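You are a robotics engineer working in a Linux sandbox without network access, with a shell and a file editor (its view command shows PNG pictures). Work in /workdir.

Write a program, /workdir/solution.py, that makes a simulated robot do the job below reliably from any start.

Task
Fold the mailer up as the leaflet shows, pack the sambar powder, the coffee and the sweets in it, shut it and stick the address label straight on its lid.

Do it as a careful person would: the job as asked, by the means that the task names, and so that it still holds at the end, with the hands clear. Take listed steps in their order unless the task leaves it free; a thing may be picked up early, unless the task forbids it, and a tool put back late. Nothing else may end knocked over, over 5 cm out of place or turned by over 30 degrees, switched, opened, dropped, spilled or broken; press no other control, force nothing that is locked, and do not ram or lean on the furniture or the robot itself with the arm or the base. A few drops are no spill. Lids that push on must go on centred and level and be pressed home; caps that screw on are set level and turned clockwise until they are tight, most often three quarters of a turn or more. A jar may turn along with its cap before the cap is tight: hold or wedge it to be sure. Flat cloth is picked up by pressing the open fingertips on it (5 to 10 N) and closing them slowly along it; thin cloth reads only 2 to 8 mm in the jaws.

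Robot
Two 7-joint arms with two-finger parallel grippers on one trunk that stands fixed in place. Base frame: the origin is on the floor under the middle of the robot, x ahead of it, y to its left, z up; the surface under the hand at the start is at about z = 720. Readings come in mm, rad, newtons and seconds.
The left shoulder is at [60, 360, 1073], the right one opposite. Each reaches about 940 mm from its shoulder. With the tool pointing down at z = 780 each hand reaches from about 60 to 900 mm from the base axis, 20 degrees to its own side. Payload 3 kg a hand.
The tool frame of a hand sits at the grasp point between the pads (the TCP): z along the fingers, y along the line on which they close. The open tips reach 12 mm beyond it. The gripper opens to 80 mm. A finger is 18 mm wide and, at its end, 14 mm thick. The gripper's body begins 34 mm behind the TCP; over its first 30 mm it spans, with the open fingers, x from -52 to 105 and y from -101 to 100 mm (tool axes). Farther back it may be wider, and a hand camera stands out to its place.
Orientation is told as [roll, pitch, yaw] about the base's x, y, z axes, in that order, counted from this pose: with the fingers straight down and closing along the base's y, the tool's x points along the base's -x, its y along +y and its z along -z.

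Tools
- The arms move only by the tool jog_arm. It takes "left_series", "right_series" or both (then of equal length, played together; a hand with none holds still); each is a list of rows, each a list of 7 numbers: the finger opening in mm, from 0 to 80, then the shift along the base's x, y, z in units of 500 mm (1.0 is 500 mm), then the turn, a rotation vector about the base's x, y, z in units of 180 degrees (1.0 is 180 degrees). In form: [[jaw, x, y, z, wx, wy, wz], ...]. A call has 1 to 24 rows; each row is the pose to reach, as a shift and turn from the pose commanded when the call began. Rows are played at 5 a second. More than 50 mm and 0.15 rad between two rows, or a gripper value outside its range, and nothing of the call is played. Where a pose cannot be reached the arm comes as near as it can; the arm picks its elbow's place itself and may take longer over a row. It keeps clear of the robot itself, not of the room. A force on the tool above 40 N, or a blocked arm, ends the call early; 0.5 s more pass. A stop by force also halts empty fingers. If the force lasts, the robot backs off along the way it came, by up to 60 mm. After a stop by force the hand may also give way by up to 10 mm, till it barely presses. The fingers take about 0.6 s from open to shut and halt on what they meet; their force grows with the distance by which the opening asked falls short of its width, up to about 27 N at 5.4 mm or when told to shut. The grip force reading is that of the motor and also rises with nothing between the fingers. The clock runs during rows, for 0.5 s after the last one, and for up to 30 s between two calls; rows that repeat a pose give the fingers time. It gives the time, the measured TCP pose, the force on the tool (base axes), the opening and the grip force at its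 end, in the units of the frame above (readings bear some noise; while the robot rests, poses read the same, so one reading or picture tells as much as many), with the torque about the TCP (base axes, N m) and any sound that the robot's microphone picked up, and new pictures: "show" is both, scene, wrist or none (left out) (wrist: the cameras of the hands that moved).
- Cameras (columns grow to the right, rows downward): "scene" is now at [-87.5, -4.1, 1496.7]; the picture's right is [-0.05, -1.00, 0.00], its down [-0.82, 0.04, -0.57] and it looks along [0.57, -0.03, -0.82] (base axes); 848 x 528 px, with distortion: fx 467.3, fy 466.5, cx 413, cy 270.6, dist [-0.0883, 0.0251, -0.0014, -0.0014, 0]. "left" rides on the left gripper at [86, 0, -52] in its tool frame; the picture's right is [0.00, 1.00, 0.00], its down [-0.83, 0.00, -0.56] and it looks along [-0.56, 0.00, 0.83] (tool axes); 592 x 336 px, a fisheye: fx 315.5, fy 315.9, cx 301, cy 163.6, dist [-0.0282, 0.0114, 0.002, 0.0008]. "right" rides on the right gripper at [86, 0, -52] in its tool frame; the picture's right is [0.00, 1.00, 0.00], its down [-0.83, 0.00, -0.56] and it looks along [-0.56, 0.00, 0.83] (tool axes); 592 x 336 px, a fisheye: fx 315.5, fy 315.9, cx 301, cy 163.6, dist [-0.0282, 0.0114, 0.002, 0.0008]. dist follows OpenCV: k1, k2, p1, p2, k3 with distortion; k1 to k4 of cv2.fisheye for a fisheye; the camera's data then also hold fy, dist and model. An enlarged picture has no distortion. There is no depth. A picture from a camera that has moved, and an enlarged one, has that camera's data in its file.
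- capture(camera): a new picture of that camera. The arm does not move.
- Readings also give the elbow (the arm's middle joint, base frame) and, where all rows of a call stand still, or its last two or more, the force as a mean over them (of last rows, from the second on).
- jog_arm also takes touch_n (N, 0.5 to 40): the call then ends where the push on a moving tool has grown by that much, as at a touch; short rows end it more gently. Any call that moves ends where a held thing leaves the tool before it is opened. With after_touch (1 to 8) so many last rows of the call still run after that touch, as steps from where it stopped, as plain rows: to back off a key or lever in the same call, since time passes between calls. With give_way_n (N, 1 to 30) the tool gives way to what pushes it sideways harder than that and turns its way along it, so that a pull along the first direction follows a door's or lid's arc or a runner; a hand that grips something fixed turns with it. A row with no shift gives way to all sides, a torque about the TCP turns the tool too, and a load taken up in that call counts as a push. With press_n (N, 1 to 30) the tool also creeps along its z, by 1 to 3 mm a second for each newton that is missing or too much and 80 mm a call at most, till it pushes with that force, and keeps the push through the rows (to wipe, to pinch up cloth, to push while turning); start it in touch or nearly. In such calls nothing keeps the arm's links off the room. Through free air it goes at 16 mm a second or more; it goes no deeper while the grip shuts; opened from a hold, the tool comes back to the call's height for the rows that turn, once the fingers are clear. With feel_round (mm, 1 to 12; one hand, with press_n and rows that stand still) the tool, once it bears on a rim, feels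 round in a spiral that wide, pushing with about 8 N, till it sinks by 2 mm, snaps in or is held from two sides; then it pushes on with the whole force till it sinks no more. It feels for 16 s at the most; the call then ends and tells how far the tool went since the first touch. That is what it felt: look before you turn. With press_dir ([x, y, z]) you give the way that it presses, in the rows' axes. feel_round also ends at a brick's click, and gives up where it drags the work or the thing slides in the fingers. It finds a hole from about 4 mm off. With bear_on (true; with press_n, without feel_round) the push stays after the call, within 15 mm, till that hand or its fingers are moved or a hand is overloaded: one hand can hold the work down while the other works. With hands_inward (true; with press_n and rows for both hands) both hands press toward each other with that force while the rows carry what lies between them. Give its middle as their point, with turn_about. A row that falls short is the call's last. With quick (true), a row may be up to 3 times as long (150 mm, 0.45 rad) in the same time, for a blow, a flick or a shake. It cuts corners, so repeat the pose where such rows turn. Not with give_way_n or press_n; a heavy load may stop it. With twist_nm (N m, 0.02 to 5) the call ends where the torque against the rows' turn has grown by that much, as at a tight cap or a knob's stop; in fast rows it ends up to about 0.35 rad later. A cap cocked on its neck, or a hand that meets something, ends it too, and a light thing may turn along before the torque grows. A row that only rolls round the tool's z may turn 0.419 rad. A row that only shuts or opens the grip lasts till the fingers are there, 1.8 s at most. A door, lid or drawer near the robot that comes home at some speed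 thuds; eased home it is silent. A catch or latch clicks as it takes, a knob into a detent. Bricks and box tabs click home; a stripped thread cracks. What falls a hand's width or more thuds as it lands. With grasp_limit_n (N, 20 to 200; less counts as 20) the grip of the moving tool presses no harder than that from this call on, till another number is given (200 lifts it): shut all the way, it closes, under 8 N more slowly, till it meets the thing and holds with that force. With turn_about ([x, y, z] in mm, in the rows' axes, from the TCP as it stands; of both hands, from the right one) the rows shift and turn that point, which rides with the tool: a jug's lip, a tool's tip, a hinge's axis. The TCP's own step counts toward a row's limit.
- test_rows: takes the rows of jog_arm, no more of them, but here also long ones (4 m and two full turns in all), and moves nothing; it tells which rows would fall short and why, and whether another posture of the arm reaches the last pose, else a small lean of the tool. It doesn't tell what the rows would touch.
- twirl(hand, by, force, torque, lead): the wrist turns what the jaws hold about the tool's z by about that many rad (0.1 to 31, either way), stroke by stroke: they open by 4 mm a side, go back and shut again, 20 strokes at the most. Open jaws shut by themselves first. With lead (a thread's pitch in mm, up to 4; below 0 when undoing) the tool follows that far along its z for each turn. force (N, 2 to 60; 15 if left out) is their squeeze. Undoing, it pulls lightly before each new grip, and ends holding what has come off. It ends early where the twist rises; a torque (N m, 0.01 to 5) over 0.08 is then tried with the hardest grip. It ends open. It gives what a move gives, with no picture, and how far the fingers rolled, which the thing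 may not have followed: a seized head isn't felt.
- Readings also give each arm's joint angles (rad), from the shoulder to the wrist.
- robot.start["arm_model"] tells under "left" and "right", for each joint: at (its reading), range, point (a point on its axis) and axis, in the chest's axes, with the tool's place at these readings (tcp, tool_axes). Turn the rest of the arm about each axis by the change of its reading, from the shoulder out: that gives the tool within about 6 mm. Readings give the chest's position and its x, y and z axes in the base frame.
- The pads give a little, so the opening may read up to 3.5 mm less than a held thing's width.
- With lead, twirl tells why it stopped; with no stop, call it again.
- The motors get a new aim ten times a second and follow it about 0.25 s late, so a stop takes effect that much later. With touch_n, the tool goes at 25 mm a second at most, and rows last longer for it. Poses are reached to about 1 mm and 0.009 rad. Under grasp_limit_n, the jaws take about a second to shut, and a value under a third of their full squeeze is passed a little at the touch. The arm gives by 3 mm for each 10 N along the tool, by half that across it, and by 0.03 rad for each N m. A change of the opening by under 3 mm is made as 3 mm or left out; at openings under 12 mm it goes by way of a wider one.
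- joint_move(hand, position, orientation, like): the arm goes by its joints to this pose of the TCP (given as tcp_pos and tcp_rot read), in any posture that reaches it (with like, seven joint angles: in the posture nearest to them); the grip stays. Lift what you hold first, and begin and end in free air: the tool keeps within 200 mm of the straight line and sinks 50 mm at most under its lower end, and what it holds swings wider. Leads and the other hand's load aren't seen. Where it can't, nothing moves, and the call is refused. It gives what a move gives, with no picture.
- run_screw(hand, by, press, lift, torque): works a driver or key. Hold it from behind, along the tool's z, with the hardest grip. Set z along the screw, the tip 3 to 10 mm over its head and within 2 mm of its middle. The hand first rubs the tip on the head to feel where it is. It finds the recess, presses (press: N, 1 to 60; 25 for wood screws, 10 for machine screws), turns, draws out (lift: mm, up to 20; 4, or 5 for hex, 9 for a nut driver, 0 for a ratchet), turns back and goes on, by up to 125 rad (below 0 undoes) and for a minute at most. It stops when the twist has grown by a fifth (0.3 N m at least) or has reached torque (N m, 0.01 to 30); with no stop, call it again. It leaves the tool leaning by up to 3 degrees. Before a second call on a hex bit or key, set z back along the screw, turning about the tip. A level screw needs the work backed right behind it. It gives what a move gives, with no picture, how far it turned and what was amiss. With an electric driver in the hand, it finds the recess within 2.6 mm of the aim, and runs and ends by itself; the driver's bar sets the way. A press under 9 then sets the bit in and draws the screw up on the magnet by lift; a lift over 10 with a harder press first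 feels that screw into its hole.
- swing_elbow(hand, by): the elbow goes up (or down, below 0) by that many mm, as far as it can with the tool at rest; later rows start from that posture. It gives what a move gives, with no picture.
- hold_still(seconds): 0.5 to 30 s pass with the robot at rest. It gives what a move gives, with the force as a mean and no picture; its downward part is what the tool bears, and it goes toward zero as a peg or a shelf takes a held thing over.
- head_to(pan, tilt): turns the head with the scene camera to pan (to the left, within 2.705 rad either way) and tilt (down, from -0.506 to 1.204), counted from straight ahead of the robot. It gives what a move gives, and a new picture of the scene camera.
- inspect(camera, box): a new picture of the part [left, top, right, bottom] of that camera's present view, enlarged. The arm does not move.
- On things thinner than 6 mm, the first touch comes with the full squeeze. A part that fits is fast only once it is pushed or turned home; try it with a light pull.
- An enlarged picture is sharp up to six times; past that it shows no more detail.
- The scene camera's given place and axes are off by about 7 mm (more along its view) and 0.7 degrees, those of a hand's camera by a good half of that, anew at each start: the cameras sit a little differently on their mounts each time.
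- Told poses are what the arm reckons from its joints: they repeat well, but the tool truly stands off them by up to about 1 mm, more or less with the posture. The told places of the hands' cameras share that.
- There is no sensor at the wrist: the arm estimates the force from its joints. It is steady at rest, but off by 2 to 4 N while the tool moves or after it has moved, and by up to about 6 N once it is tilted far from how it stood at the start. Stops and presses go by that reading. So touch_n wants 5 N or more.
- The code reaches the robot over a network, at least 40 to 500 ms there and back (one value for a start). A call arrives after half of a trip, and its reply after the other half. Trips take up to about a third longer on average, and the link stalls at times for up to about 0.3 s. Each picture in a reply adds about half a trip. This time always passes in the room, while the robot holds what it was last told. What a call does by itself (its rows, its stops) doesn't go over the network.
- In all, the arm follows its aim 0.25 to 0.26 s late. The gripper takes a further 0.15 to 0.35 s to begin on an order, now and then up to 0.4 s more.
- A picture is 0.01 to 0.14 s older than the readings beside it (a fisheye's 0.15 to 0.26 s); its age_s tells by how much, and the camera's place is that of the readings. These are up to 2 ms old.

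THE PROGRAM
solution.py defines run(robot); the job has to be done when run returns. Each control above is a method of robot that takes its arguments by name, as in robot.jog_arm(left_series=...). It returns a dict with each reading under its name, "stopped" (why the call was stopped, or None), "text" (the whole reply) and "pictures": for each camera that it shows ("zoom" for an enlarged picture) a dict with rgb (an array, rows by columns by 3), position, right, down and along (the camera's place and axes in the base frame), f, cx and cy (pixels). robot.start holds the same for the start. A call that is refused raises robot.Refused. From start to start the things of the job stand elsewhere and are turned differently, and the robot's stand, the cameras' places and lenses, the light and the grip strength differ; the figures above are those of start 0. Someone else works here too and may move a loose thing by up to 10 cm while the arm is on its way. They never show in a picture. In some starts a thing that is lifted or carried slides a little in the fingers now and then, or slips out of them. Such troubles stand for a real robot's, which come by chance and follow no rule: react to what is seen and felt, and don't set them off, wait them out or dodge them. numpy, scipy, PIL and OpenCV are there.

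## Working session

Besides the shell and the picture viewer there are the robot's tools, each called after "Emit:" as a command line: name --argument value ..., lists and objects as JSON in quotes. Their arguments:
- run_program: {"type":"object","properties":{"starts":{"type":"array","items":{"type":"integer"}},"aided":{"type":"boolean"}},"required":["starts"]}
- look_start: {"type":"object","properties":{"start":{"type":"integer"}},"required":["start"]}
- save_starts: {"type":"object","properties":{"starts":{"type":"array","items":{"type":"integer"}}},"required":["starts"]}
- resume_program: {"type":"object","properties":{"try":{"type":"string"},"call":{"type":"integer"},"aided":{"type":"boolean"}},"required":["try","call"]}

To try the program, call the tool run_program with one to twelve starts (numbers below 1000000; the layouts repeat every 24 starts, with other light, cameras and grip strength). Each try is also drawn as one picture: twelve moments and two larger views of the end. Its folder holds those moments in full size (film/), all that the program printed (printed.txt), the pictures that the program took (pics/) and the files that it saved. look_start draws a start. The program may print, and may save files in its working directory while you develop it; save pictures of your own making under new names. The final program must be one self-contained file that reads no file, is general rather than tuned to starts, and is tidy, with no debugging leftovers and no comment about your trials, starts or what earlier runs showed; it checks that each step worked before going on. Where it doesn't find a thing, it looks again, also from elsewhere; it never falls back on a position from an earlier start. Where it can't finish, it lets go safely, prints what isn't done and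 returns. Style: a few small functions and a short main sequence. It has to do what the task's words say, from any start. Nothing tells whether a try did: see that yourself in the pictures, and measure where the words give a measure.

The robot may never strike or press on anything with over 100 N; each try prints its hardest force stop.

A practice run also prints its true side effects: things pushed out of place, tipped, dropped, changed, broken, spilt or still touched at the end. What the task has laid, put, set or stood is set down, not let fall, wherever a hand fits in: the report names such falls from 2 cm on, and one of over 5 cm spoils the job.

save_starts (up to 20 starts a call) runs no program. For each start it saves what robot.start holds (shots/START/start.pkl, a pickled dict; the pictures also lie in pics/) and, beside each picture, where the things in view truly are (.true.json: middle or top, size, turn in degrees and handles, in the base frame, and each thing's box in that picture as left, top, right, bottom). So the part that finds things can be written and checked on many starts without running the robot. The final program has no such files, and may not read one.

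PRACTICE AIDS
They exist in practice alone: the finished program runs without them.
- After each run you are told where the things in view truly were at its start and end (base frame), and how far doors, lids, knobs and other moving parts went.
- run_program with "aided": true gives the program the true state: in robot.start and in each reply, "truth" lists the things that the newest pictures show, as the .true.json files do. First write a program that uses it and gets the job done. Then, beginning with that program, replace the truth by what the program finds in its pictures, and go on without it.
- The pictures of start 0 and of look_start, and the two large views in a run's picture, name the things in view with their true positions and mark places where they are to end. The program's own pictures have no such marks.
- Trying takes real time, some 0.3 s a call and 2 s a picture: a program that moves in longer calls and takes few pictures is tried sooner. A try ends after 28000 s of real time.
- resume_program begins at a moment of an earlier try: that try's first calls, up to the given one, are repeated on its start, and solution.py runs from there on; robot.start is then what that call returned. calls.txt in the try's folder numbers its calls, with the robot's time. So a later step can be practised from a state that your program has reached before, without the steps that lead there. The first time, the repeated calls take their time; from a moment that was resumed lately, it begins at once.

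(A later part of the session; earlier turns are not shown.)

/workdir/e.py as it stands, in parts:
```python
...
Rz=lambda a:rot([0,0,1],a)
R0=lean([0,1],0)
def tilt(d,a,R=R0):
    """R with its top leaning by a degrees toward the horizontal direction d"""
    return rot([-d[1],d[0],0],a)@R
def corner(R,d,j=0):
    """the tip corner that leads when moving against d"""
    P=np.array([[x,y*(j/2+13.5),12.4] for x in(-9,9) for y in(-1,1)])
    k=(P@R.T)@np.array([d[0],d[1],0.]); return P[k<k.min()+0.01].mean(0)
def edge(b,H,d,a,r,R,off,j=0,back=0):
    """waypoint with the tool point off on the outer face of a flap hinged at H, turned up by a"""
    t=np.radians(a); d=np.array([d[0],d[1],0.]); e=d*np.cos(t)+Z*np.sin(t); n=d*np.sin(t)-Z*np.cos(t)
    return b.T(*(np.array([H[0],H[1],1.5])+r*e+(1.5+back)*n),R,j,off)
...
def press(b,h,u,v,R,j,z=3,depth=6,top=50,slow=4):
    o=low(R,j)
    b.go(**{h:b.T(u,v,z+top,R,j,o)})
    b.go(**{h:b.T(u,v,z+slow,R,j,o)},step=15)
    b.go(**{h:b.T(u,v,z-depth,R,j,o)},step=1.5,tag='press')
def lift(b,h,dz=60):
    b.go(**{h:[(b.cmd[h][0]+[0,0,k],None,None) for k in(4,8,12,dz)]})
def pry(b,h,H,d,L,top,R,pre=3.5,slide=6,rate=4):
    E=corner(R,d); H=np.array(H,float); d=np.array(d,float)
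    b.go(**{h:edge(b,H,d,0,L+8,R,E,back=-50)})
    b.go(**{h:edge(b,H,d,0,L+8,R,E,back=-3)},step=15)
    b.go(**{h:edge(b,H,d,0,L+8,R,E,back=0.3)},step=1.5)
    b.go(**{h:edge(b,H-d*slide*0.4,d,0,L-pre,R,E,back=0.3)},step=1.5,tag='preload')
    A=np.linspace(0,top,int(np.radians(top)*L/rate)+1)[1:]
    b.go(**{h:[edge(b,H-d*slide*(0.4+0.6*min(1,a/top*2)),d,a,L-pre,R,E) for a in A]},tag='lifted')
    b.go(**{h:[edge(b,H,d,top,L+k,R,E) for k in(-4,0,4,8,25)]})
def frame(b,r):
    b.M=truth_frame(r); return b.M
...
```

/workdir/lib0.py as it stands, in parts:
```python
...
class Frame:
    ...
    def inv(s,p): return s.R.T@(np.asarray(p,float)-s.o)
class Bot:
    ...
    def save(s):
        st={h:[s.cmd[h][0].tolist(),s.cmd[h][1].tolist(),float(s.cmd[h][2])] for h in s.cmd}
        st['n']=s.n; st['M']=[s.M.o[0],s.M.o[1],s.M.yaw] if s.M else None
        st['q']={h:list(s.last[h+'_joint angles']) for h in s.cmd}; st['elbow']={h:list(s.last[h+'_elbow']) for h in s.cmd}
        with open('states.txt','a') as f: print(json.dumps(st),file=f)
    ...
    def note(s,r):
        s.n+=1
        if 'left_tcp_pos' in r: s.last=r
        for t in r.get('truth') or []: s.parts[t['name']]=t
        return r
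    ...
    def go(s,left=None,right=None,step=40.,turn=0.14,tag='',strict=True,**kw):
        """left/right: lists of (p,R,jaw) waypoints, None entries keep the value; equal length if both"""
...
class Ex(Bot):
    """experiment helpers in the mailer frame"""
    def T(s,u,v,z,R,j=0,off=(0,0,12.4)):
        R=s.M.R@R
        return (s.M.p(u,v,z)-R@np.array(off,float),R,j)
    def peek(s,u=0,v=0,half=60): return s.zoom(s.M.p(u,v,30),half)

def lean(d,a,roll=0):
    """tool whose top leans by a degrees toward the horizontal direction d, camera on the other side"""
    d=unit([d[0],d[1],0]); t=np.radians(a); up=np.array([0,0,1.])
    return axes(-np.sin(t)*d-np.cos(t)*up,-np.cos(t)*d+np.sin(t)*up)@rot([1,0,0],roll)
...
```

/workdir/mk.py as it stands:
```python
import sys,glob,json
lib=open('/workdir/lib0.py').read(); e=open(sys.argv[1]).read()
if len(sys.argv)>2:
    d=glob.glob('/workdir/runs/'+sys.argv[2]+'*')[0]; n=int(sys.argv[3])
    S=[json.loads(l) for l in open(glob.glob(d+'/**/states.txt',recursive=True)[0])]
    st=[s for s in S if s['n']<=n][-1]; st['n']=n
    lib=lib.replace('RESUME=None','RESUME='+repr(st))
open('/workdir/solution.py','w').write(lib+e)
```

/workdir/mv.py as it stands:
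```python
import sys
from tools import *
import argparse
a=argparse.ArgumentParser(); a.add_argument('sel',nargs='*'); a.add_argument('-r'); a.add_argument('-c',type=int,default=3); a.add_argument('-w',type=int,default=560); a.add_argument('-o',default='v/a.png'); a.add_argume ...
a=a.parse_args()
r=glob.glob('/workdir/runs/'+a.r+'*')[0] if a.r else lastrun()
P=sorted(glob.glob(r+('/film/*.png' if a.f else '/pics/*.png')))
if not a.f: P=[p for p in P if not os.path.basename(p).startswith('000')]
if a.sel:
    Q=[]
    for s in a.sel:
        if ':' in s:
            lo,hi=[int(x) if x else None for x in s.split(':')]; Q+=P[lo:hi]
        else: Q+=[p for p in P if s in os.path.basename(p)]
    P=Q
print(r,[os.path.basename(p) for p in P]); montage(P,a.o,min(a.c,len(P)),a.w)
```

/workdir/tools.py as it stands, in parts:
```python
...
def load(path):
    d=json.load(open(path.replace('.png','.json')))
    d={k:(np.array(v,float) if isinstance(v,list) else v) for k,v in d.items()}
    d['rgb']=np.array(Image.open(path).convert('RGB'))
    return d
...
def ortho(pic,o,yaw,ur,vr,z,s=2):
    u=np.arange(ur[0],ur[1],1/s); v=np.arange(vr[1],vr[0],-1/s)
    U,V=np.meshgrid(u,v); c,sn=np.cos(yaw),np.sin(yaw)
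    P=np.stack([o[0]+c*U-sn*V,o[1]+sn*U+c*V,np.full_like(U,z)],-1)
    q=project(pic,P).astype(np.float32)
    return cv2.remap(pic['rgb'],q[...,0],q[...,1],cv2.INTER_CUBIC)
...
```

```bash
cd /workdir && cat > top.py <<'EOF'
from tools import *
import sys
ims=[]
for n in map(int,sys.argv[1:]):
    p=load(f'shots/{n}/pics/000_scene.png')
    im=ortho(p,(0,0),-np.pi/2,(-750,750),(100,1000),720,0.37)
    im=np.ascontiguousarray(im)
    for x in (420,): cv2.line(im,(0,int((1000-x)*.37)),(im.shape[1],int((1000-x)*.37)),(0,255,255),1)
    cv2.line(im,(int(750*.37),0),(int(750*.37),im.shape[0]),(0,255,255),1)
    cv2.putText(im,str(n),(5,20),0,0.7,(255,0,0),2); ims.append(im)
while len(ims)%3: ims.append(ims[0]*0)
Image.fromarray(np.vstack([np.hstack(ims[i:i+3]) for i in range(0,len(ims),3)])).save('v/a.png')
EOF
python3 top.py 0 1 2 3 4 5 6 7 8 9 10 11; python3 -c "
import json
for n in range(12):
    D={}
    for c in ('scene','left','right'):
        for t in json.load(open(f'shots/{n}/pics/000_{c}.true.json'))['things']: D[t['name']]=t
    print(n,[(k[:7],[int(x) for x in D[k]['centre'][:2]],int(D[k]['yaw'])) for k in D if 'yaw' in D[k] and 'centre' in D[k] and k not in('coffee','sweets','sambar powder')])
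"
```

```text
0 [('mailer', [494, -84], -129), ('address', [454, -413], -104), ('parcel ', [407, 249], 39)]
1 [('mailer', [436, -112], -79), ('address', [531, -443], -75), ('label f', [571, -433], -75), ('parcel ', [566, 268], -156)]
2 [('mailer', [481, 63], -83), ('address', [490, -301], -78), ('parcel ', [353, 446], 8)]
3 [('mailer', [375, 193], -90), ('address', [338, -176], -120)]
4 [('mailer', [425, -131], -53), ('address', [429, -438], -84), ('parcel ', [529, 286], 37), ('label f', [470, -434], -84)]
5 [('mailer', [489, -22], -83), ('address', [505, -467], -46), ('parcel ', [558, 342], -131)]
6 [('mailer', [501, 95], -117), ('address', [356, -292], -71), ('parcel ', [573, 491], -61)]
7 [('mailer', [389, -28], -115), ('address', [337, -394], -111), ('parcel ', [406, 361], 128), ('mailer ', [889, -75], -85)]
8 [('mailer', [456, 125], -134), ('address', [441, -204], -112), ('label f', [479, -219], -112)]
9 [('mailer', [430, 29], -124), ('address', [410, -296], -67), ('parcel ', [407, 458], -23), ('mailer ', [913, 6], -84)]
10 [('mailer', [479, 59], -159), ('address', [507, -375], -99), ('parcel ', [480, 389], -159)]
11 [('mailer', [465, 82], -70), ('address', [451, -233], -107), ('parcel ', [496, 456], 120)]
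```

View /workdir/v/a.png

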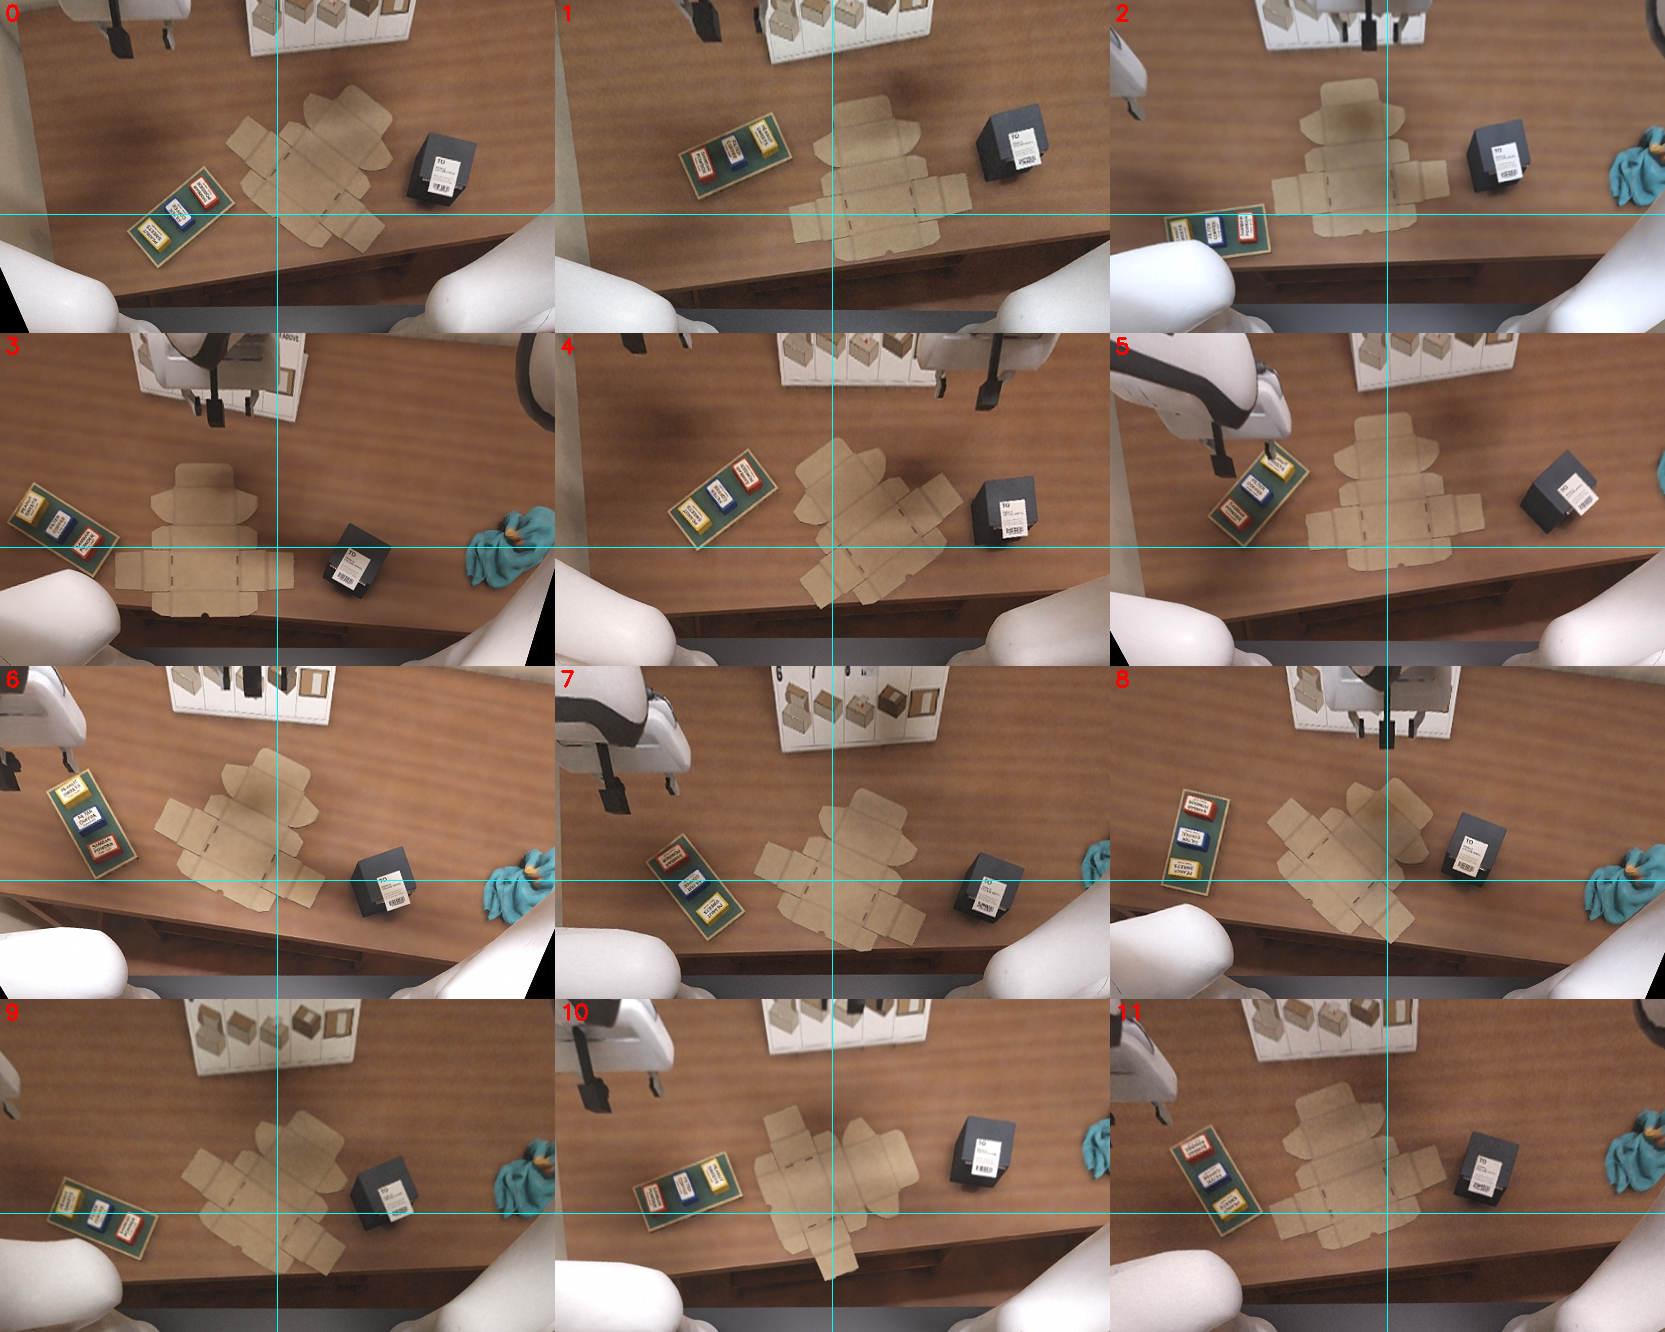

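```bash
cd /workdir && cat >> x0.py <<'EOF'
def between(A,B,f): 
    d=(B.yaw-A.yaw+180)%360-180
    return Frame(*(A.o+f*(B.o-A.o))[:2],A.yaw+f*d)
def drag(b,goal):
    R=Rz(25)@R0; T=b.T; S={'left':-115,'right':115}
    both=lambda z:{h:T(u,0,z,R) for h,u in S.items()}
    b.go(**both(200)); b.go(**both(8),step=25); b.go(**both(-1),step=1.5,tag='down')
    A=b.M; n=int(max(np.linalg.norm(goal.o-A.o)/10,abs(goal.yaw-A.yaw)/3))+1; W={'left':[],'right':[]}
    for k in range(1,n+1):
        b.M=between(A,goal,k/n)
        for h,w in both(-1).items(): W[h].append(w)
    b.go(**W,tag='dragged')
    b.go(**{h:[both(z)[h] for z in(3,7,12,40)] for h in S})
def pinch(b,h,u,R=None):
    R=Rz(90 if h=='right' else -90)@R0 if R is None else R
    b.go(**{h:b.T(u,-58,120,R,50)}); b.go(**{h:b.T(u,-56,42,R,50)},step=15)
    b.go(**{h:[b.T(u,-55,42,R,j) for j in(30,15,0,0,0)]},tag='pinched')
def slide(b,h,goal):
    A=b.M; p,R,j=b.cmd[h]; p=A.inv(p); R=A.R.T@R
    n=int(max(np.linalg.norm(goal.o-A.o)/15,abs(goal.yaw-A.yaw)/4))+1; W=[]
    for k in range(1,n+1):
        b.M=between(A,goal,k/n); W.append((b.M.p(p),b.M.R@R,j))
    b.go(**{h:W},tag='slid')
def unpinch(b,h):
    b.go(**{h:[(None,None,j) for j in(20,45,45,45)]}); b.go(**{h:(b.cmd[h][0]+[0,0,80],None,None)})
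def sweep(b,h,H,d,L,a0,top,ln,hold=30):
    E=corner(R0,d)
    arc=lambda a,r=L-18:edge(b,H,d,a,r,tilt(d,ln(a)),E)
    k=np.degrees(18/L)
    b.go(**{h:[arc(max(a0-k,8),L+25),arc(max(a0-k,8),L+4)]},step=20)
    st=min(5,np.degrees(12/L))
    b.go(**{h:[arc(a0-k+2*k*f,L+4-22*f) for f in np.linspace(0.15,1,7)]+[arc(a) for a in np.arange(a0+k+st,top-4,st)]+[arc(top-3),arc(top)]},tag='swept')
    b.peek(0,0,100)
    b.note(b.r.hold_still(seconds=hold))
    b.go(**{h:[arc(a) for a in np.arange(top-5,64,-7)]})
EOF
cat > e10.py <<'EOF'
def main(robot):
    b=Ex(robot); M=frame(b,robot.start); T=b.T; b.watch=['FW']
    drag(b,Frame(470,-10,-90))
    b.go(right=T(150,-130,120,R0),left=T(-200,0,150,R0))
    frame(b,b.peek(0,0,100))
    press(b,'left',15,30,lean([-0.5,1],35),60,depth=6)
    pry(b,'right',(25,-54),(0,-1),67.5,60,Rz(-25)@R0,slide=5)
    frame(b,b.peek(0,-60,60))
    sweep(b,'right',(50,-54),(0,-1),67.5,25,141,lambda a:max(25,25+(a-90)*0.2))
    b.go(right=T(150,-120,130,R0))
    lift(b,'left',120); b.go(left=T(-250,0,150,R0))
    frame(b,b.peek(0,-60,60))
    pinch(b,'right',40); slide(b,'right',Frame(420,-20,-90)); unpinch(b,'right')
    b.go(right=T(200,0,150,R0))
    frame(b,b.peek(0,-60,60))
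    b.watch=['BW','lid']
    press(b,'left',-185,0,tilt((-1,0),15,Rz(-90)@R0),70,depth=9,top=120)
    b.go(right=T(60,280,100,R0))
    pry(b,'right',(-35,54),(0,1),237,65,Rz(-25)@R0,rate=8,slide=2,pre=3.5)
    frame(b,b.peek(0,100,90))
    sweep(b,'right',(0,54),(0,1),237,30,141,lambda a:np.clip((120-a)*0.5,0,20))
    b.peek(0,50,100)
EOF
cat x0.py e10.py > e.py; python3 mk.py e.py
```

```text
(no output)
```

Emit:
run_program --starts '[5]' --aided true

```text
start 5: the program ran to its end; ended at 125 s after 49 calls; force stops 0; side effects: parcel left inner is still touched; picture: runs/024_start5/film.png
truly, at the start (base frame, mm): mailer middle [489.0, -22.0, 721.0], turned -83.0 degrees; sambar powder middle [494.0, 397.0, 738.0], turned -135.0 degrees; mailer inside top [493.0, -22.0, 723.0], turned -83.0 degrees; coffee middle [558.0, 342.0, 738.0], turned -131.0 degrees; sweets middle [623.0, 287.0, 738.0], turned -127.0 degrees; address label middle [505.0, -467.0, 795.0], turned -46.0 degrees; mailer left inner wall middle [464.0, 179.0, 721.0], turned to 0.0 degrees (shut 90.0, open 0.0); mailer left wall top middle [468.0, 142.0, 721.0], turned to 0.0 degrees (shut 90.0, open 0.0); parcel goods board middle [558.0, 342.0, 724.0], turned -131.0 degrees; mailer left outer wall middle [473.0, 105.0, 721.0], turned to -0.0 degrees (shut 90.0, open 0.0); mailer left front ear middle [389.0, 80.0, 721.0], turned to -0.0 degrees (shut 90.0, open 0.0); mailer left back ear middle [561.0, 102.0, 721.0], turned to 0.0 degrees (shut 90.0, open 0.0); mailer right lid wing middle [677.0, -107.0, 721.0], turned to 0.0 degrees (shut 90.0, open 0.0); mailer right back ear middle [590.0, -124.0, 721.0], turned to 0.0 degrees (shut 90.0, open 0.0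); mailer right inner wall middle [515.0, -224.0, 721.0], turned to 0.0 degrees (shut 90.0, open 0.0); mailer right wall top middle [510.0, -187.0, 721.0], turned to 0.0 degrees (shut 90.0, open 0.0)
truly, at the end (base frame, mm): mailer middle [417.0, -21.0, 721.0], turned -90.0 degrees; sambar powder middle [494.0, 397.0, 738.0], turned -135.0 degrees; mailer inside top [421.0, -21.0, 723.0], turned -90.0 degrees; coffee middle [558.0, 342.0, 738.0], turned -131.0 degrees; sweets middle [623.0, 287.0, 738.0], turned -127.0 degrees; mailer left inner wall middle [418.0, 182.0, 721.0], turned to 0.3 degrees (shut 90.0, open 0.0); mailer left wall top middle [418.0, 145.0, 721.0], turned to -0.3 degrees (shut 90.0, open 0.0); mailer left outer wall middle [418.0, 107.0, 722.0], turned to 0.0 degrees (shut 90.0, open 0.0); mailer tuck flap middle [671.0, -21.0, 765.0], turned to 0.8 degrees (shut 90.0, open 0.0); mailer left front ear middle [359.0, 93.0, 754.0], turned to -1.2 degrees (shut 90.0, open 0.0); mailer left back ear middle [504.0, 93.0, 727.0], turned to 0.0 degrees (shut 90.0, open 0.0); mailer lid middle [591.0, -21.0, 745.0], turned to 4.8 degrees (shut 90.0, open 0.0); mailer left lid wing middle [590.0, 86.0, 745.0], turned to 0.0 degrees (shut 90.0, open 0.0); mailer right lid wing middle [590.0, -129.0, 745.0], turned to 0.1 degrees (shut 90.0, open 0.0); mailer front wall middle [359.0, -21.0, 755.0], turned to 82.5 degrees (shut 90.0, open 0.0); mailer back wall middle [506.0, -21.0, 727.0], turned to 9.1 degrees (shut 90.0, open 0.0)
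truly, parts that move: mailer left inner wall turns from 90 (shut) to 0 (open) degrees: 0 at the start, 0 to 0.3 on the way, 0.3 at the end; mailer left wall top turns from 90 (shut) to 0 (open) degrees: 0 at the start, -0.3 to 0.1 on the way, -0.3 at the end; mailer left outer wall turns from 90 (shut) to 0 (open) degrees: -0 at the start, -0 to 0.6 on the way, 0 at the end; mailer left front ear turns from 90 (shut) to 0 (open) degrees: -0 at the start, -7.5 to -0 on the way, -1.2 at the end; mailer left back ear turns from 90 (shut) to 0 (open) degrees: 0 at the start, 0 to 0 on the way, 0 at the end; mailer right lid wing turns from 90 (shut) to 0 (open) degrees: 0 at the start, 0 to 0.1 on the way, 0.1 at the end; mailer right back ear turns from 90 (shut) to 0 (open) degrees: 0 at the start, 0 to 0.1 on the way, 0.1 at the end; mailer right inner wall turns from 90 (shut) to 0 (open) degrees: 0 at the start, 0 to 0 on the way, -0 at the end
aborted
```

```bash
cd /workdir && ./lg | cut -c1-270;  python3 mv.py -w 400 -c 3
```

```text
[3] down: t=6.3 |l p(-116 -0 16) e(-0.5 -0.4 4.4) F(-2.8 -1.4 9.7) g0.0 |r p(115 0 16) e(-0.3 0.1 4.1) F(2.9 -2.3 11.3) g0.0
[4] dragged: t=7.6 |l p(-114 1 16) e(1.5 0.9 4.4) F(2.5 1.8 5.3) g0.0 |r p(116 2 16) e(0.8 2.5 4.3) F(4.5 3.1 8.3) g0.0
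   [7] truth: FW=0, mailer [473.0, -12.0, 722.0] yaw -89.0 tilt 0
[10] press: t=16.3 |l p(12 37 18) e(0.0 0.3 5.6) F(-5.0 -4.2 16.6) g60.2 |r p(146 -135 132) e(0.0 0.1 0.0) F(1.6 -0.6 -0.8) g0.0
[14] preload: t=22.9 |l p(12 38 18) e(0.4 1.7 5.6) F(-2.5 1.1 13.0) g60.0 |r p(33 -133 13) e(-0.0 -3.2 0.6) F(1.0 -8.5 3.8) g0.0
[15] lifted: t=27.0 |l p(11 41 18) e(-0.4 4.1 5.6) F(-1.3 6.0 10.9) g59.8 |r p(34 -98 70) e(0.4 -2.0 1.5) F(2.4 -7.8 2.5) g0.0
   [17] truth: FW=25, mailer [479.0, -12.0, 721.0] yaw -88.0 tilt 0
[20] swept: t=38.0 |l p(12 34 18) e(-0.2 3.5 5.7) F(-1.6 5.1 12.4) g59.8 |r p(50 -32 41) e(-0.1 -1.1 2.6) F(1.9 -6.4 6.1) g0.0
   [21] truth: FW=138, LFE=-6, RFE=-6, mailer [478.0, -12.0, 721.0] yaw -88.0 tilt 0
   [27] truth: FW=82, LFE=-1, RFE=-1, mailer [477.0, -12.0, 722.0] yaw -88.0 tilt 0
[30] pinched: t=85.9 |l p(-249 2 163) e(0.4 -0.1 0.3) F(-1.1 0.5 -0.2) g0.0 |r p(39 -55 55) e(-0.6 0.1 0.3) F(0.9 -0.3 -0.6) g2.7
[31] slid: t=87.4 |l p(-257 50 163) e(0.4 -0.1 0.2) F(-1.1 0.8 -0.2) g0.0 |r p(40 -55 55) e(0.2 -0.3 0.4) F(1.2 1.1 -0.4) g2.7
   [35] truth: RFE=-1, mailer [418.0, -21.0, 722.0] yaw -90.0 tilt 0
[38] press: t=102.6 |l p(-188 -0 17) e(0.1 -0.2 8.6) F(0.6 -3.5 22.3) g69.9 |r p(198 2 163) e(-0.7 -0.1 0.3) F(2.2 -1.3 0.4) g0.0
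[43] preload: t=111.6 |l p(-188 -0 17) e(0.1 -0.2 8.6) F(0.4 -3.8 22.6) g69.9 |r p(-42 303 13) e(1.4 2.8 1.0) F(2.3 6.3 -0.3) g0.0
[45] lifted: t=119.6 |l p(-188 -0 17) e(0.1 -0.2 8.6) F(0.6 -3.4 22.1) g69.9 |r p(-44 166 225) e(-0.6 -0.2 0.3) F(1.9 -0.9 0.0) g0.0
   [47] truth: BW=9, FW=82, LFE=-1, tuck=1, mailer [417.0, -21.0, 721.0] yaw -90.0 tilt 0
[48] : t=124.4 |l p(-188 1 17) e(0.1 -0.2 8.6) F(0.5 -3.7 22.9) g69.9 |r p(-1 301 124) e(0.0 0.0 0.0) F(0.3 -2.3 -0.1) g0.0 || right SHORT: row 10 (row 10: the arm is stretched; short by 4.0 mm and 0.017 rad)
   [49] truth: FW=82, LFE=-1, lid=5, tuck=1, mailer [417.0, -21.0, 722.0] yaw -90.0 tilt 0
/workdir/runs/024_start5 ['008_zoom.png', '022_zoom.png', '027_zoom.png', '035_zoom.png', '046_zoom.png', '061_zoom.png', '064_scene.png']
```

```bash
cd /workdir && cat >> x0.py <<'EOF'
def finger_pts(up,j=0):
    return np.array([[x,y*(j/2+13.5+0.31*k),12.4-k] for x in(-9,9) for y in(-1,1) for k in(0,up)])
def peg(b,H,d,a,r,R,up=0,j=0,back=0):
    """waypoint at which the fingers, up to `up` mm from their tips, touch the flap's outer face"""
    t=np.radians(a); n=np.array([d[0],d[1],0.])*np.sin(t)-Z*np.cos(t); c=np.array([0,0,12.4])
    return edge(b,H,d,a,r,R,c,j,back-((finger_pts(up,j)-c)@R.T@n).min())
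EOF
cat > e11.py <<'EOF'
def main(robot):
    b=Ex(robot); T=b.T; b.watch=['BW','lid']; M=frame(b,robot.start)
    R=lean([1,0],45)
    arc=lambda a,u=62:peg(b,(u,54),(0,1),a,205,R,16)
    b.go(right=[T(150,240,150,R)])
    b.go(right=[arc(11,120),arc(11)],step=15)
    last=11
    for top in (30,60,90,120,144):
        b.go(right=[arc(a) for a in np.linspace(last,top,9)[1:]],tag=f'{top}'); last=top
        b.peek(0,50,110)
    b.note(robot.hold_still(seconds=30))
    b.go(right=[arc(a) for a in range(135,64,-7)])
    b.peek(0,50,100)
EOF
cat x0.py e11.py > e.py; python3 mk.py e.py 024 47
```

```text
(no output)
```

Emit:
resume_program --try "024_start5" --call 47 --aided true

```text
start 5: the program ran to its end; ended at 175 s after 16 calls; force stops 0; side effects: parcel left inner is still touched; picture: runs/025_start5/film.png
truly, at the start (base frame, mm): mailer middle [489.0, -22.0, 721.0], turned -83.0 degrees; sambar powder middle [494.0, 397.0, 738.0], turned -135.0 degrees; mailer inside top [493.0, -22.0, 723.0], turned -83.0 degrees; coffee middle [558.0, 342.0, 738.0], turned -131.0 degrees; sweets middle [623.0, 287.0, 738.0], turned -127.0 degrees; address label middle [505.0, -467.0, 795.0], turned -46.0 degrees; mailer left inner wall middle [464.0, 179.0, 721.0], turned to 0.0 degrees (shut 90.0, open 0.0); mailer left wall top middle [468.0, 142.0, 721.0], turned to 0.0 degrees (shut 90.0, open 0.0); parcel goods board middle [558.0, 342.0, 724.0], turned -131.0 degrees; mailer left outer wall middle [473.0, 105.0, 721.0], turned to -0.0 degrees (shut 90.0, open 0.0); mailer left front ear middle [389.0, 80.0, 721.0], turned to -0.0 degrees (shut 90.0, open 0.0); mailer left back ear middle [561.0, 102.0, 721.0], turned to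 0.0 degrees (shut 90.0, open 0.0); mailer right lid wing middle [677.0, -107.0, 721.0], turned to 0.0 degrees (shut 90.0, open 0.0); mailer right back ear middle [590.0, -124.0, 721.0], turned to 0.0 degrees (shut 90.0, open 0.0); mailer right inner wall middle [515.0, -224.0, 721.0], turned to 0.0 degrees (shut 90.0, open 0.0); mailer right wall top middle [510.0, -187.0, 721.0], turned to 0.0 degrees (shut 90.0, open 0.0)
truly, at the end (base frame, mm): mailer middle [418.0, -21.0, 721.0], turned -90.0 degrees; sambar powder middle [494.0, 397.0, 738.0], turned -135.0 degrees; mailer inside top [422.0, -21.0, 723.0], turned -90.0 degrees; coffee middle [558.0, 342.0, 738.0], turned -131.0 degrees; sweets middle [623.0, 287.0, 738.0], turned -127.0 degrees; address label middle [505.0, -467.0, 795.0], turned -46.0 degrees; mailer left inner wall middle [418.0, 182.0, 721.0], turned to 0.3 degrees (shut 90.0, open 0.0); mailer left wall top middle [418.0, 145.0, 721.0], turned to -0.3 degrees (shut 90.0, open 0.0); mailer left outer wall middle [418.0, 107.0, 722.0], turned to 0.0 degrees (shut 90.0, open 0.0); mailer left front ear middle [359.0, 93.0, 754.0], turned to -1.1 degrees (shut 90.0, open 0.0); mailer left back ear middle [503.0, 93.0, 734.0], turned to 0.8 degrees (shut 90.0, open 0.0); mailer right lid wing middle [584.0, -128.0, 769.0], turned to -0.8 degrees (shut 90.0, open 0.0); mailer tuck flap middle [658.0, -20.0, 808.0], turned to 0.8 degrees (shut 90.0, open 0.0); mailer lid middle [584.0, -21.0, 770.0], turned to 6.0 degrees (shut 90.0, open 0.0); mailer left lid wing middle [583.0, 87.0, 770.0], turned to 0.0 degrees (shut 90.0, open 0.0); mailer right back ear middle [504.0, -135.0, 733.0], turned to 0.0 degrees (shut 90.0, open 0.0)
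truly, parts that move: mailer left inner wall turns from 90 (shut) to 0 (open) degrees: 0 at the start, 0 to 2.6 on the way, 0.3 at the end; mailer left wall top turns from 90 (shut) to 0 (open) degrees: 0 at the start, -0.3 to 2.5 on the way, -0.3 at the end; mailer left outer wall turns from 90 (shut) to 0 (open) degrees: -0 at the start, -0 to 2.5 on the way, 0 at the end; mailer left front ear turns from 90 (shut) to 0 (open) degrees: -0 at the start, -7.5 to -0 on the way, -1.1 at the end; mailer left back ear turns from 90 (shut) to 0 (open) degrees: 0 at the start, 0 to 0.8 on the way, 0.8 at the end; mailer right lid wing turns from 90 (shut) to 0 (open) degrees: 0 at the start, -0.8 to 0.1 on the way, -0.8 at the end; mailer right back ear turns from 90 (shut) to 0 (open) degrees: 0 at the start, 0 to 0.1 on the way, 0 at the end; mailer right inner wall turns from 90 (shut) to 0 (open) degrees: 0 at the start, 0 to 0 on the way, -0 at the end
```

```bash
cd /workdir && ./lg | cut -c1-270;  python3 mv.py -w 500 -c 3
```

```text
[50] 30: t=130.4 |l p(-188 1 17) e(0.3 0.1 8.9) F(0.3 -3.3 22.1) g69.9 |r p(71 245 90) e(-0.1 0.5 -0.3) F(0.8 1.8 -2.9) g0.0
   [51] truth: BW=20, LBE=1, LFE=-1, LIW=1, LOW=2, LWT=2, RLW=-1, lid=10, tuck=1, mailer [418.0, -21.0, 732.0] yaw -90.0 tilt 5
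   [52] truth: BW=20, LBE=1, LFE=-1, LIW=1, LOW=2, LWT=1, RLW=-1, lid=10, tuck=1, mailer [418.0, -21.0, 732.0] yaw -90.0 tilt 5
[53] 60: t=133.2 |l p(-188 1 17) e(0.3 0.1 8.9) F(0.2 -3.0 21.8) g69.9 |r p(70 179 175) e(-0.6 -0.1 0.1) F(0.8 0.8 -2.3) g0.0
   [54] truth: LBE=1, LFE=-1, LIW=3, LOW=2, LWT=2, RLW=-1, lid=18, tuck=1, mailer [418.0, -20.0, 739.0] yaw -90.0 tilt 7
[55] 90: t=135.7 |l p(-188 1 17) e(0.3 0.1 8.9) F(0.3 -2.8 21.4) g69.9 |r p(70 74 216) e(-1.1 -0.1 0.5) F(0.5 3.2 -2.0) g0.0
   [56] truth: BW=21, FW=82, LBE=1, LFE=-1, RLW=-1, lid=6, mailer [418.0, -21.0, 721.0] yaw -90.0 tilt 0
[57] 120: t=138.2 |l p(-188 1 17) e(0.3 0.1 8.9) F(0.1 -3.2 22.0) g69.9 |r p(70 -35 196) e(-0.8 -0.2 -0.1) F(1.1 0.1 -0.3) g0.0
   [58] truth: BW=21, FW=82, LBE=1, LFE=-1, RFE=-1, mailer [418.0, -21.0, 721.0] yaw -90.0 tilt 0
[59] 144: t=140.8 |l p(-188 1 17) e(0.3 0.1 8.9) F(0.7 -3.1 21.7) g69.9 |r p(70 -103 142) e(-0.3 -0.0 -0.4) F(0.5 1.0 -1.3) g0.0
   [60] truth: FW=82, LBE=1, LFE=-1, RFE=-1, RWT=1, mailer [418.0, -21.0, 721.0] yaw -90.0 tilt 0
   [63] truth: LBE=1, LFE=-1, RLW=-1, lid=6, tuck=1, mailer [418.0, -21.0, 722.0] yaw -90.0 tilt 0
/workdir/runs/025_start5 ['062_zoom.png', '067_scene.png', '068_zoom.png', '070_zoom.png', '072_zoom.png', '075_zoom.png', '077_zoom.png', '081_zoom.png']
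```

View /workdir/v/a.png

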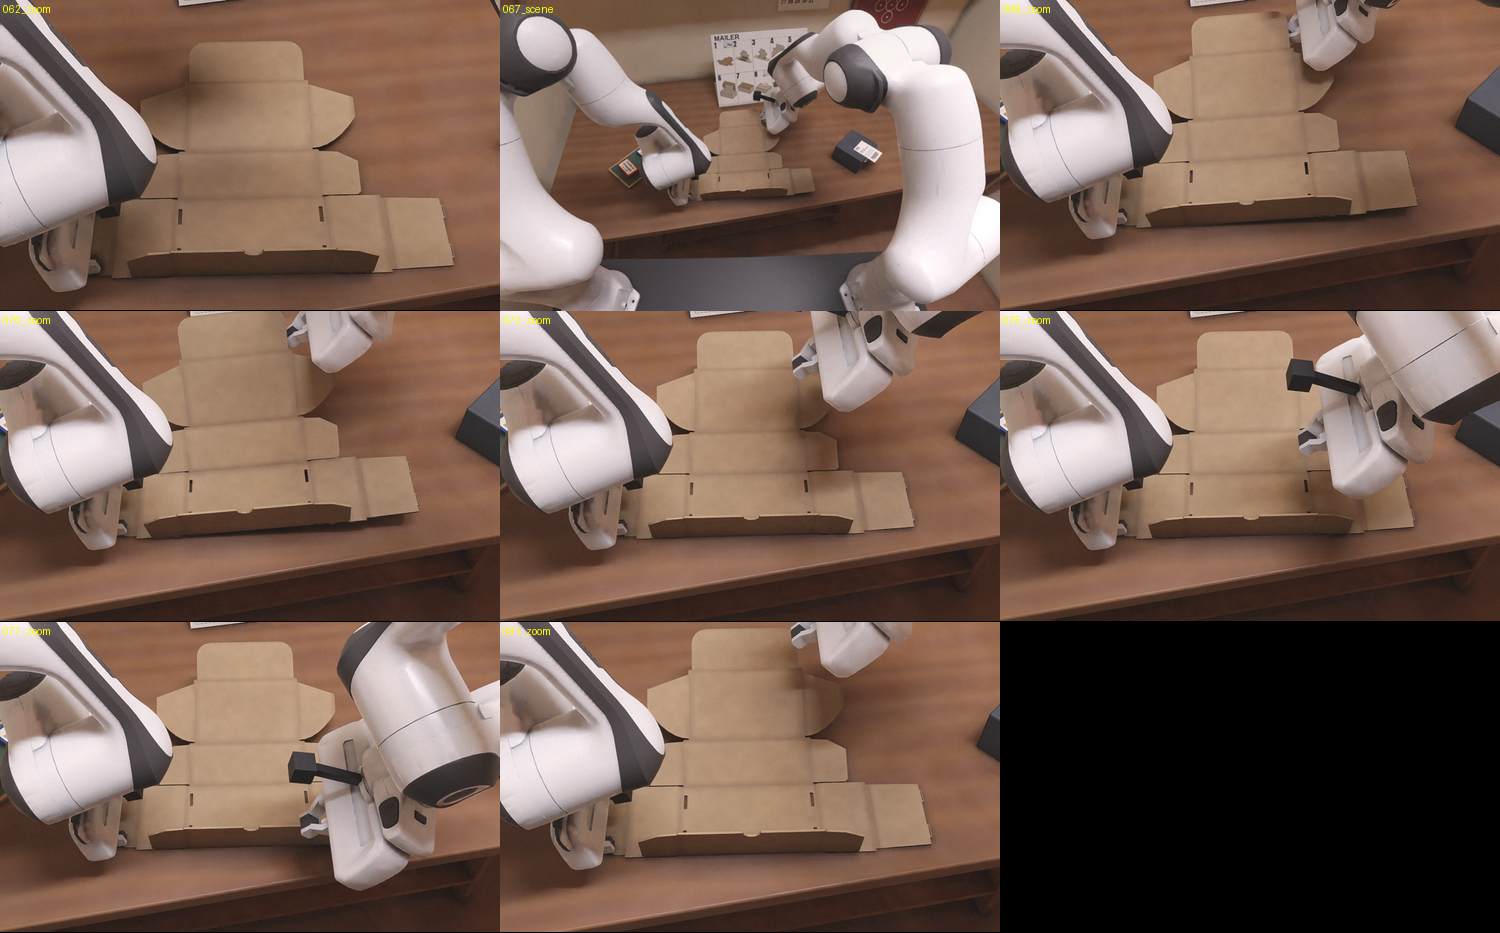

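```bash
cd /workdir && python3 - <<'EOF'
s=open('x0.py').read()
s=s.replace("def pry(b,h,H,d,L,top,R,pre=3.5,slide=6,rate=4):","def pry(b,h,H,d,L,top,R,pre=3.5,slide=6,rate=4,bow=0):")
s=s.replace("d,a,L-pre,R,E) for a in A]},tag='lifted')\n","d,a,L-pre-bow*a/top,R,E) for a in A]},tag='lifted')\n    if bow: b.peek(0,100,100)\n")
open('x0.py','w').write(s)
EOF
cat > e12.py <<'EOF'
def main(robot):
    b=Ex(robot); T=b.T; b.watch=['BW','lid']; M=frame(b,robot.start) if 'truth' in robot.start and robot.start['truth'] else b.M
    b.go(right=T(60,280,100,R0))
    pry(b,'right',(-35,54),(0,1),237,60,Rz(-25)@R0,rate=8,slide=3,pre=3.5,bow=4)
    frame(b,b.peek(0,100,90))
    H=(-20,54); d=(0,1); RB=Rz(180)@R0; E=(-9,0,12.4)
    arc=lambda a,r,l:edge(b,H,d,a,r,tilt(d,l,RB),E)
    b.go(right=T(60,200,250,Rz(90)@R0)); b.go(right=[arc(45,270,0),arc(24,255,10)])
    b.go(right=[arc(23,240,20),arc(28,225,25)]+[arc(a,215,25+(a-35)*0.2) for a in range(35,86,5)],step=15,tag='85')
    b.peek(0,100,100)
    b.go(right=[arc(85+4*f,215-125*f,35+7*min(1,4*f)) for f in np.linspace(0.1,1,10)],tag='down')
    b.peek(0,100,100)
    b.go(right=[arc(a,90,42-(a-90)*0.6) for a in range(94,143,4)],tag='142')
    b.peek(0,0,100)
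    b.note(robot.hold_still(seconds=30))
    b.go(right=[arc(a,90,42-(a-90)*0.6) for a in range(135,69,-7)])
    b.peek(0,50,100)
EOF
cat x0.py e12.py > e.py; python3 mk.py e.py 024 38
```

```text
(no output)
```

Emit:
resume_program --try "024_start5" --call 38 --aided true

```text
start 5: the program ran to its end; ended at 177 s after 23 calls; force stops 0; side effects: parcel lid is still touched; parcel left inner is still touched; picture: runs/026_start5/film.png
truly, at the start (base frame, mm): mailer middle [489.0, -22.0, 721.0], turned -83.0 degrees; sambar powder middle [494.0, 397.0, 738.0], turned -135.0 degrees; mailer inside top [493.0, -22.0, 723.0], turned -83.0 degrees; coffee middle [558.0, 342.0, 738.0], turned -131.0 degrees; sweets middle [623.0, 287.0, 738.0], turned -127.0 degrees; address label middle [505.0, -467.0, 795.0], turned -46.0 degrees; mailer left inner wall middle [464.0, 179.0, 721.0], turned to 0.0 degrees (shut 90.0, open 0.0); mailer left wall top middle [468.0, 142.0, 721.0], turned to 0.0 degrees (shut 90.0, open 0.0); parcel goods board middle [558.0, 342.0, 724.0], turned -131.0 degrees; mailer left outer wall middle [473.0, 105.0, 721.0], turned to -0.0 degrees (shut 90.0, open 0.0); mailer left front ear middle [389.0, 80.0, 721.0], turned to -0.0 degrees (shut 90.0, open 0.0); mailer left back ear middle [561.0, 102.0, 721.0], turned to 0.0 degrees (shut 90.0, open 0.0); mailer right lid wing middle [677.0, -107.0, 721.0], turned to 0.0 degrees (shut 90.0, open 0.0); mailer right back ear middle [590.0, -124.0, 721.0], turned to 0.0 degrees (shut 90.0, open 0.0); mailer right inner wall middle [515.0, -224.0, 721.0], turned to 0.0 degrees (shut 90.0, open 0.0); mailer right wall top middle [510.0, -187.0, 721.0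], turned to 0.0 degrees (shut 90.0, open 0.0)
truly, at the end (base frame, mm): mailer middle [418.0, -21.0, 722.0], turned -90.0 degrees; sambar powder middle [494.0, 397.0, 738.0], turned -135.0 degrees; mailer inside top [422.0, -21.0, 723.0], turned -90.0 degrees; coffee middle [558.0, 342.0, 738.0], turned -131.0 degrees; sweets middle [623.0, 287.0, 738.0], turned -127.0 degrees; address label middle [505.0, -467.0, 795.0], turned -46.0 degrees; mailer left inner wall middle [418.0, 182.0, 721.0], turned to 0.3 degrees (shut 90.0, open 0.0); mailer left wall top middle [418.0, 145.0, 721.0], turned to -0.3 degrees (shut 90.0, open 0.0); mailer left outer wall middle [418.0, 107.0, 722.0], turned to 0.0 degrees (shut 90.0, open 0.0); mailer back wall middle [506.0, -21.0, 726.0], turned to 8.0 degrees (shut 90.0, open 0.0); mailer left front ear middle [359.0, 93.0, 754.0], turned to -1.1 degrees (shut 90.0, open 0.0); mailer lid middle [590.0, -21.0, 747.0], turned to 9.1 degrees (shut 90.0, open 0.0); mailer left back ear middle [504.0, 93.0, 726.0], turned to 0.0 degrees (shut 90.0, open 0.0); mailer left lid wing middle [590.0, 86.0, 747.0], turned to 0.0 degrees (shut 90.0, open 0.0); mailer right back ear middle [504.0, -135.0, 726.0], turned to 0.0 degrees (shut 90.0, open 0.0); mailer tuck flap middle [669.0, -21.0, 772.0], turned to 0.8 degrees (shut 90.0, open 0.0)
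truly, parts that move: mailer left inner wall turns from 90 (shut) to 0 (open) degrees: 0 at the start, 0 to 0.3 on the way, 0.3 at the end; mailer left wall top turns from 90 (shut) to 0 (open) degrees: 0 at the start, -0.3 to 0.1 on the way, -0.3 at the end; mailer left outer wall turns from 90 (shut) to 0 (open) degrees: -0 at the start, -0 to 0.8 on the way, 0 at the end; mailer left front ear turns from 90 (shut) to 0 (open) degrees: -0 at the start, -7.5 to -0 on the way, -1.1 at the end; mailer left back ear turns from 90 (shut) to 0 (open) degrees: 0 at the start, 0 to 0 on the way, 0 at the end; mailer right lid wing turns from 90 (shut) to 0 (open) degrees: 0 at the start, 0 to 0.1 on the way, 0.1 at the end; mailer right back ear turns from 90 (shut) to 0 (open) degrees: 0 at the start, 0 to 0.1 on the way, 0 at the end; mailer right inner wall turns from 90 (shut) to 0 (open) degrees: 0 at the start, 0 to 0 on the way, -0 at the end
```

```bash
cd /workdir && ./lg | cut -c1-270;  python3 mv.py -w 400 -c 3
```

```text
[43] preload: t=111.6 |l p(-188 -0 17) e(0.3 -0.2 8.9) F(0.2 -3.7 23.0) g69.9 |r p(-42 303 14) e(1.6 3.1 1.6) F(3.0 7.1 -0.8) g0.0
[45] lifted: t=119.2 |l p(-188 -0 17) e(0.3 -0.2 8.9) F(-0.2 -3.4 22.7) g69.9 |r p(-43 181 212) e(0.5 -0.0 0.4) F(1.6 0.1 -0.5) g0.0
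   [46] truth: FW=82, LFE=-1, lid=31, tuck=6, mailer [417.0, -21.0, 722.0] yaw -90.0 tilt 0
   [47] truth: FW=82, LFE=-1, lid=31, tuck=6, mailer [417.0, -21.0, 722.0] yaw -90.0 tilt 0
   [49] truth: BW=10, FW=82, LFE=-1, lid=9, tuck=1, mailer [417.0, -21.0, 721.0] yaw -90.0 tilt 0
[53] 85: t=137.0 |l p(-188 1 17) e(0.3 -0.1 8.9) F(-0.0 -3.2 22.3) g69.9 |r p(-20 89 220) e(-0.2 0.3 -0.3) F(1.2 0.9 -1.3) g0.0
   [54] truth: BW=10, FW=82, LFE=-1, lid=9, mailer [417.0, -21.0, 722.0] yaw -90.0 tilt 0
[55] down: t=139.9 |l p(-188 1 17) e(0.3 -0.1 8.9) F(-0.5 -3.6 22.3) g69.9 |r p(-20 72 95) e(-0.3 -0.5 0.3) F(0.6 0.8 -0.8) g0.0
   [56] truth: BW=10, FW=82, LFE=-1, lid=9, mailer [417.0, -21.0, 722.0] yaw -90.0 tilt 0
[57] 142: t=143.4 |l p(-188 1 17) e(0.3 -0.1 8.9) F(0.3 -3.2 22.1) g69.9 |r p(-20 -5 70) e(-0.5 -0.6 1.0) F(2.0 0.7 0.7) g0.0
   [58] truth: BW=10, FW=82, LFE=-1, RFE=-1, mailer [417.0, -21.0, 721.0] yaw -90.0 tilt 0
   [61] truth: BW=8, LFE=-1, lid=9, tuck=1, mailer [418.0, -21.0, 722.0] yaw -90.0 tilt 0
/workdir/runs/026_start5 ['061_scene.png', '062_zoom.png', '064_zoom.png', '071_zoom.png', '073_zoom.png', '076_zoom.png', '080_zoom.png']
```

```bash
cd /workdir && cat >> x0.py <<'EOF'
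def ramp(b,H,d,L,a,ln,ov,R=R0,out=0):
    """fingers leaning ln outward carry the flap's end at angle a, their tips ov mm down from it"""
    d3=np.array([d[0],d[1],0.]); R=tilt(d,ln,R); t=np.radians(max(a,90-ln))
    p,R,j=edge(b,H,d,a,L,R,corner(tilt(d,-ln,R),d))
    return p+b.M.R@(d3*out-ov*(d3*np.cos(t)+Z*np.sin(t))),R,j
EOF
cat > e12.py <<'EOF'
def main(robot):
    b=Ex(robot); T=b.T; b.watch=['BW','lid']
    b.go(right=T(200,0,150,R0))
    frame(b,b.peek(0,0,100))
    pinch(b,'right',40); slide(b,'right',Frame(430,-20,-110)); unpinch(b,'right')
    b.go(right=T(200,0,150,R0))
    frame(b,b.peek(0,0,100))
    press(b,'left',-185,0,tilt((-1,0),15,Rz(-90)@R0),70,depth=9,top=120)
    b.go(right=T(60,280,100,R0))
    pry(b,'right',(-35,54),(0,1),237,45,Rz(-25)@R0,rate=8,slide=3,pre=3.5,bow=2.5)
    frame(b,b.peek(0,100,90))
    arc=lambda a,l,ov=25,out=0:ramp(b,(-20,54),(0,1),237,a,l,ov,Rz(180)@R0,out)
    b.go(right=T(60,200,200,Rz(90)@R0)); b.go(right=[arc(30,10,out=50),arc(11,20,out=25),arc(11,28)],step=20)
    b.go(right=[arc(a,28+a*0.08,25+a*0.05) for a in range(14,86,4)],tag='85')
    b.peek(0,100,100)
    b.go(right=[arc(82+7*f,35+7*min(1,4*f),29+118*f) for f in np.linspace(0.1,1,10)],tag='down')
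    b.peek(0,100,100)
    b.go(right=[arc(a,42-(a-90)*0.6,147) for a in range(94,143,4)],tag='142')
    b.peek(0,0,100)
    b.note(robot.hold_still(seconds=30))
    b.go(right=[arc(a,42-(a-90)*0.6,147) for a in range(135,69,-7)])
    b.peek(0,50,100)
EOF
cat x0.py e12.py > e.py; python3 mk.py e.py 024 35
```

```text
(no output)
```

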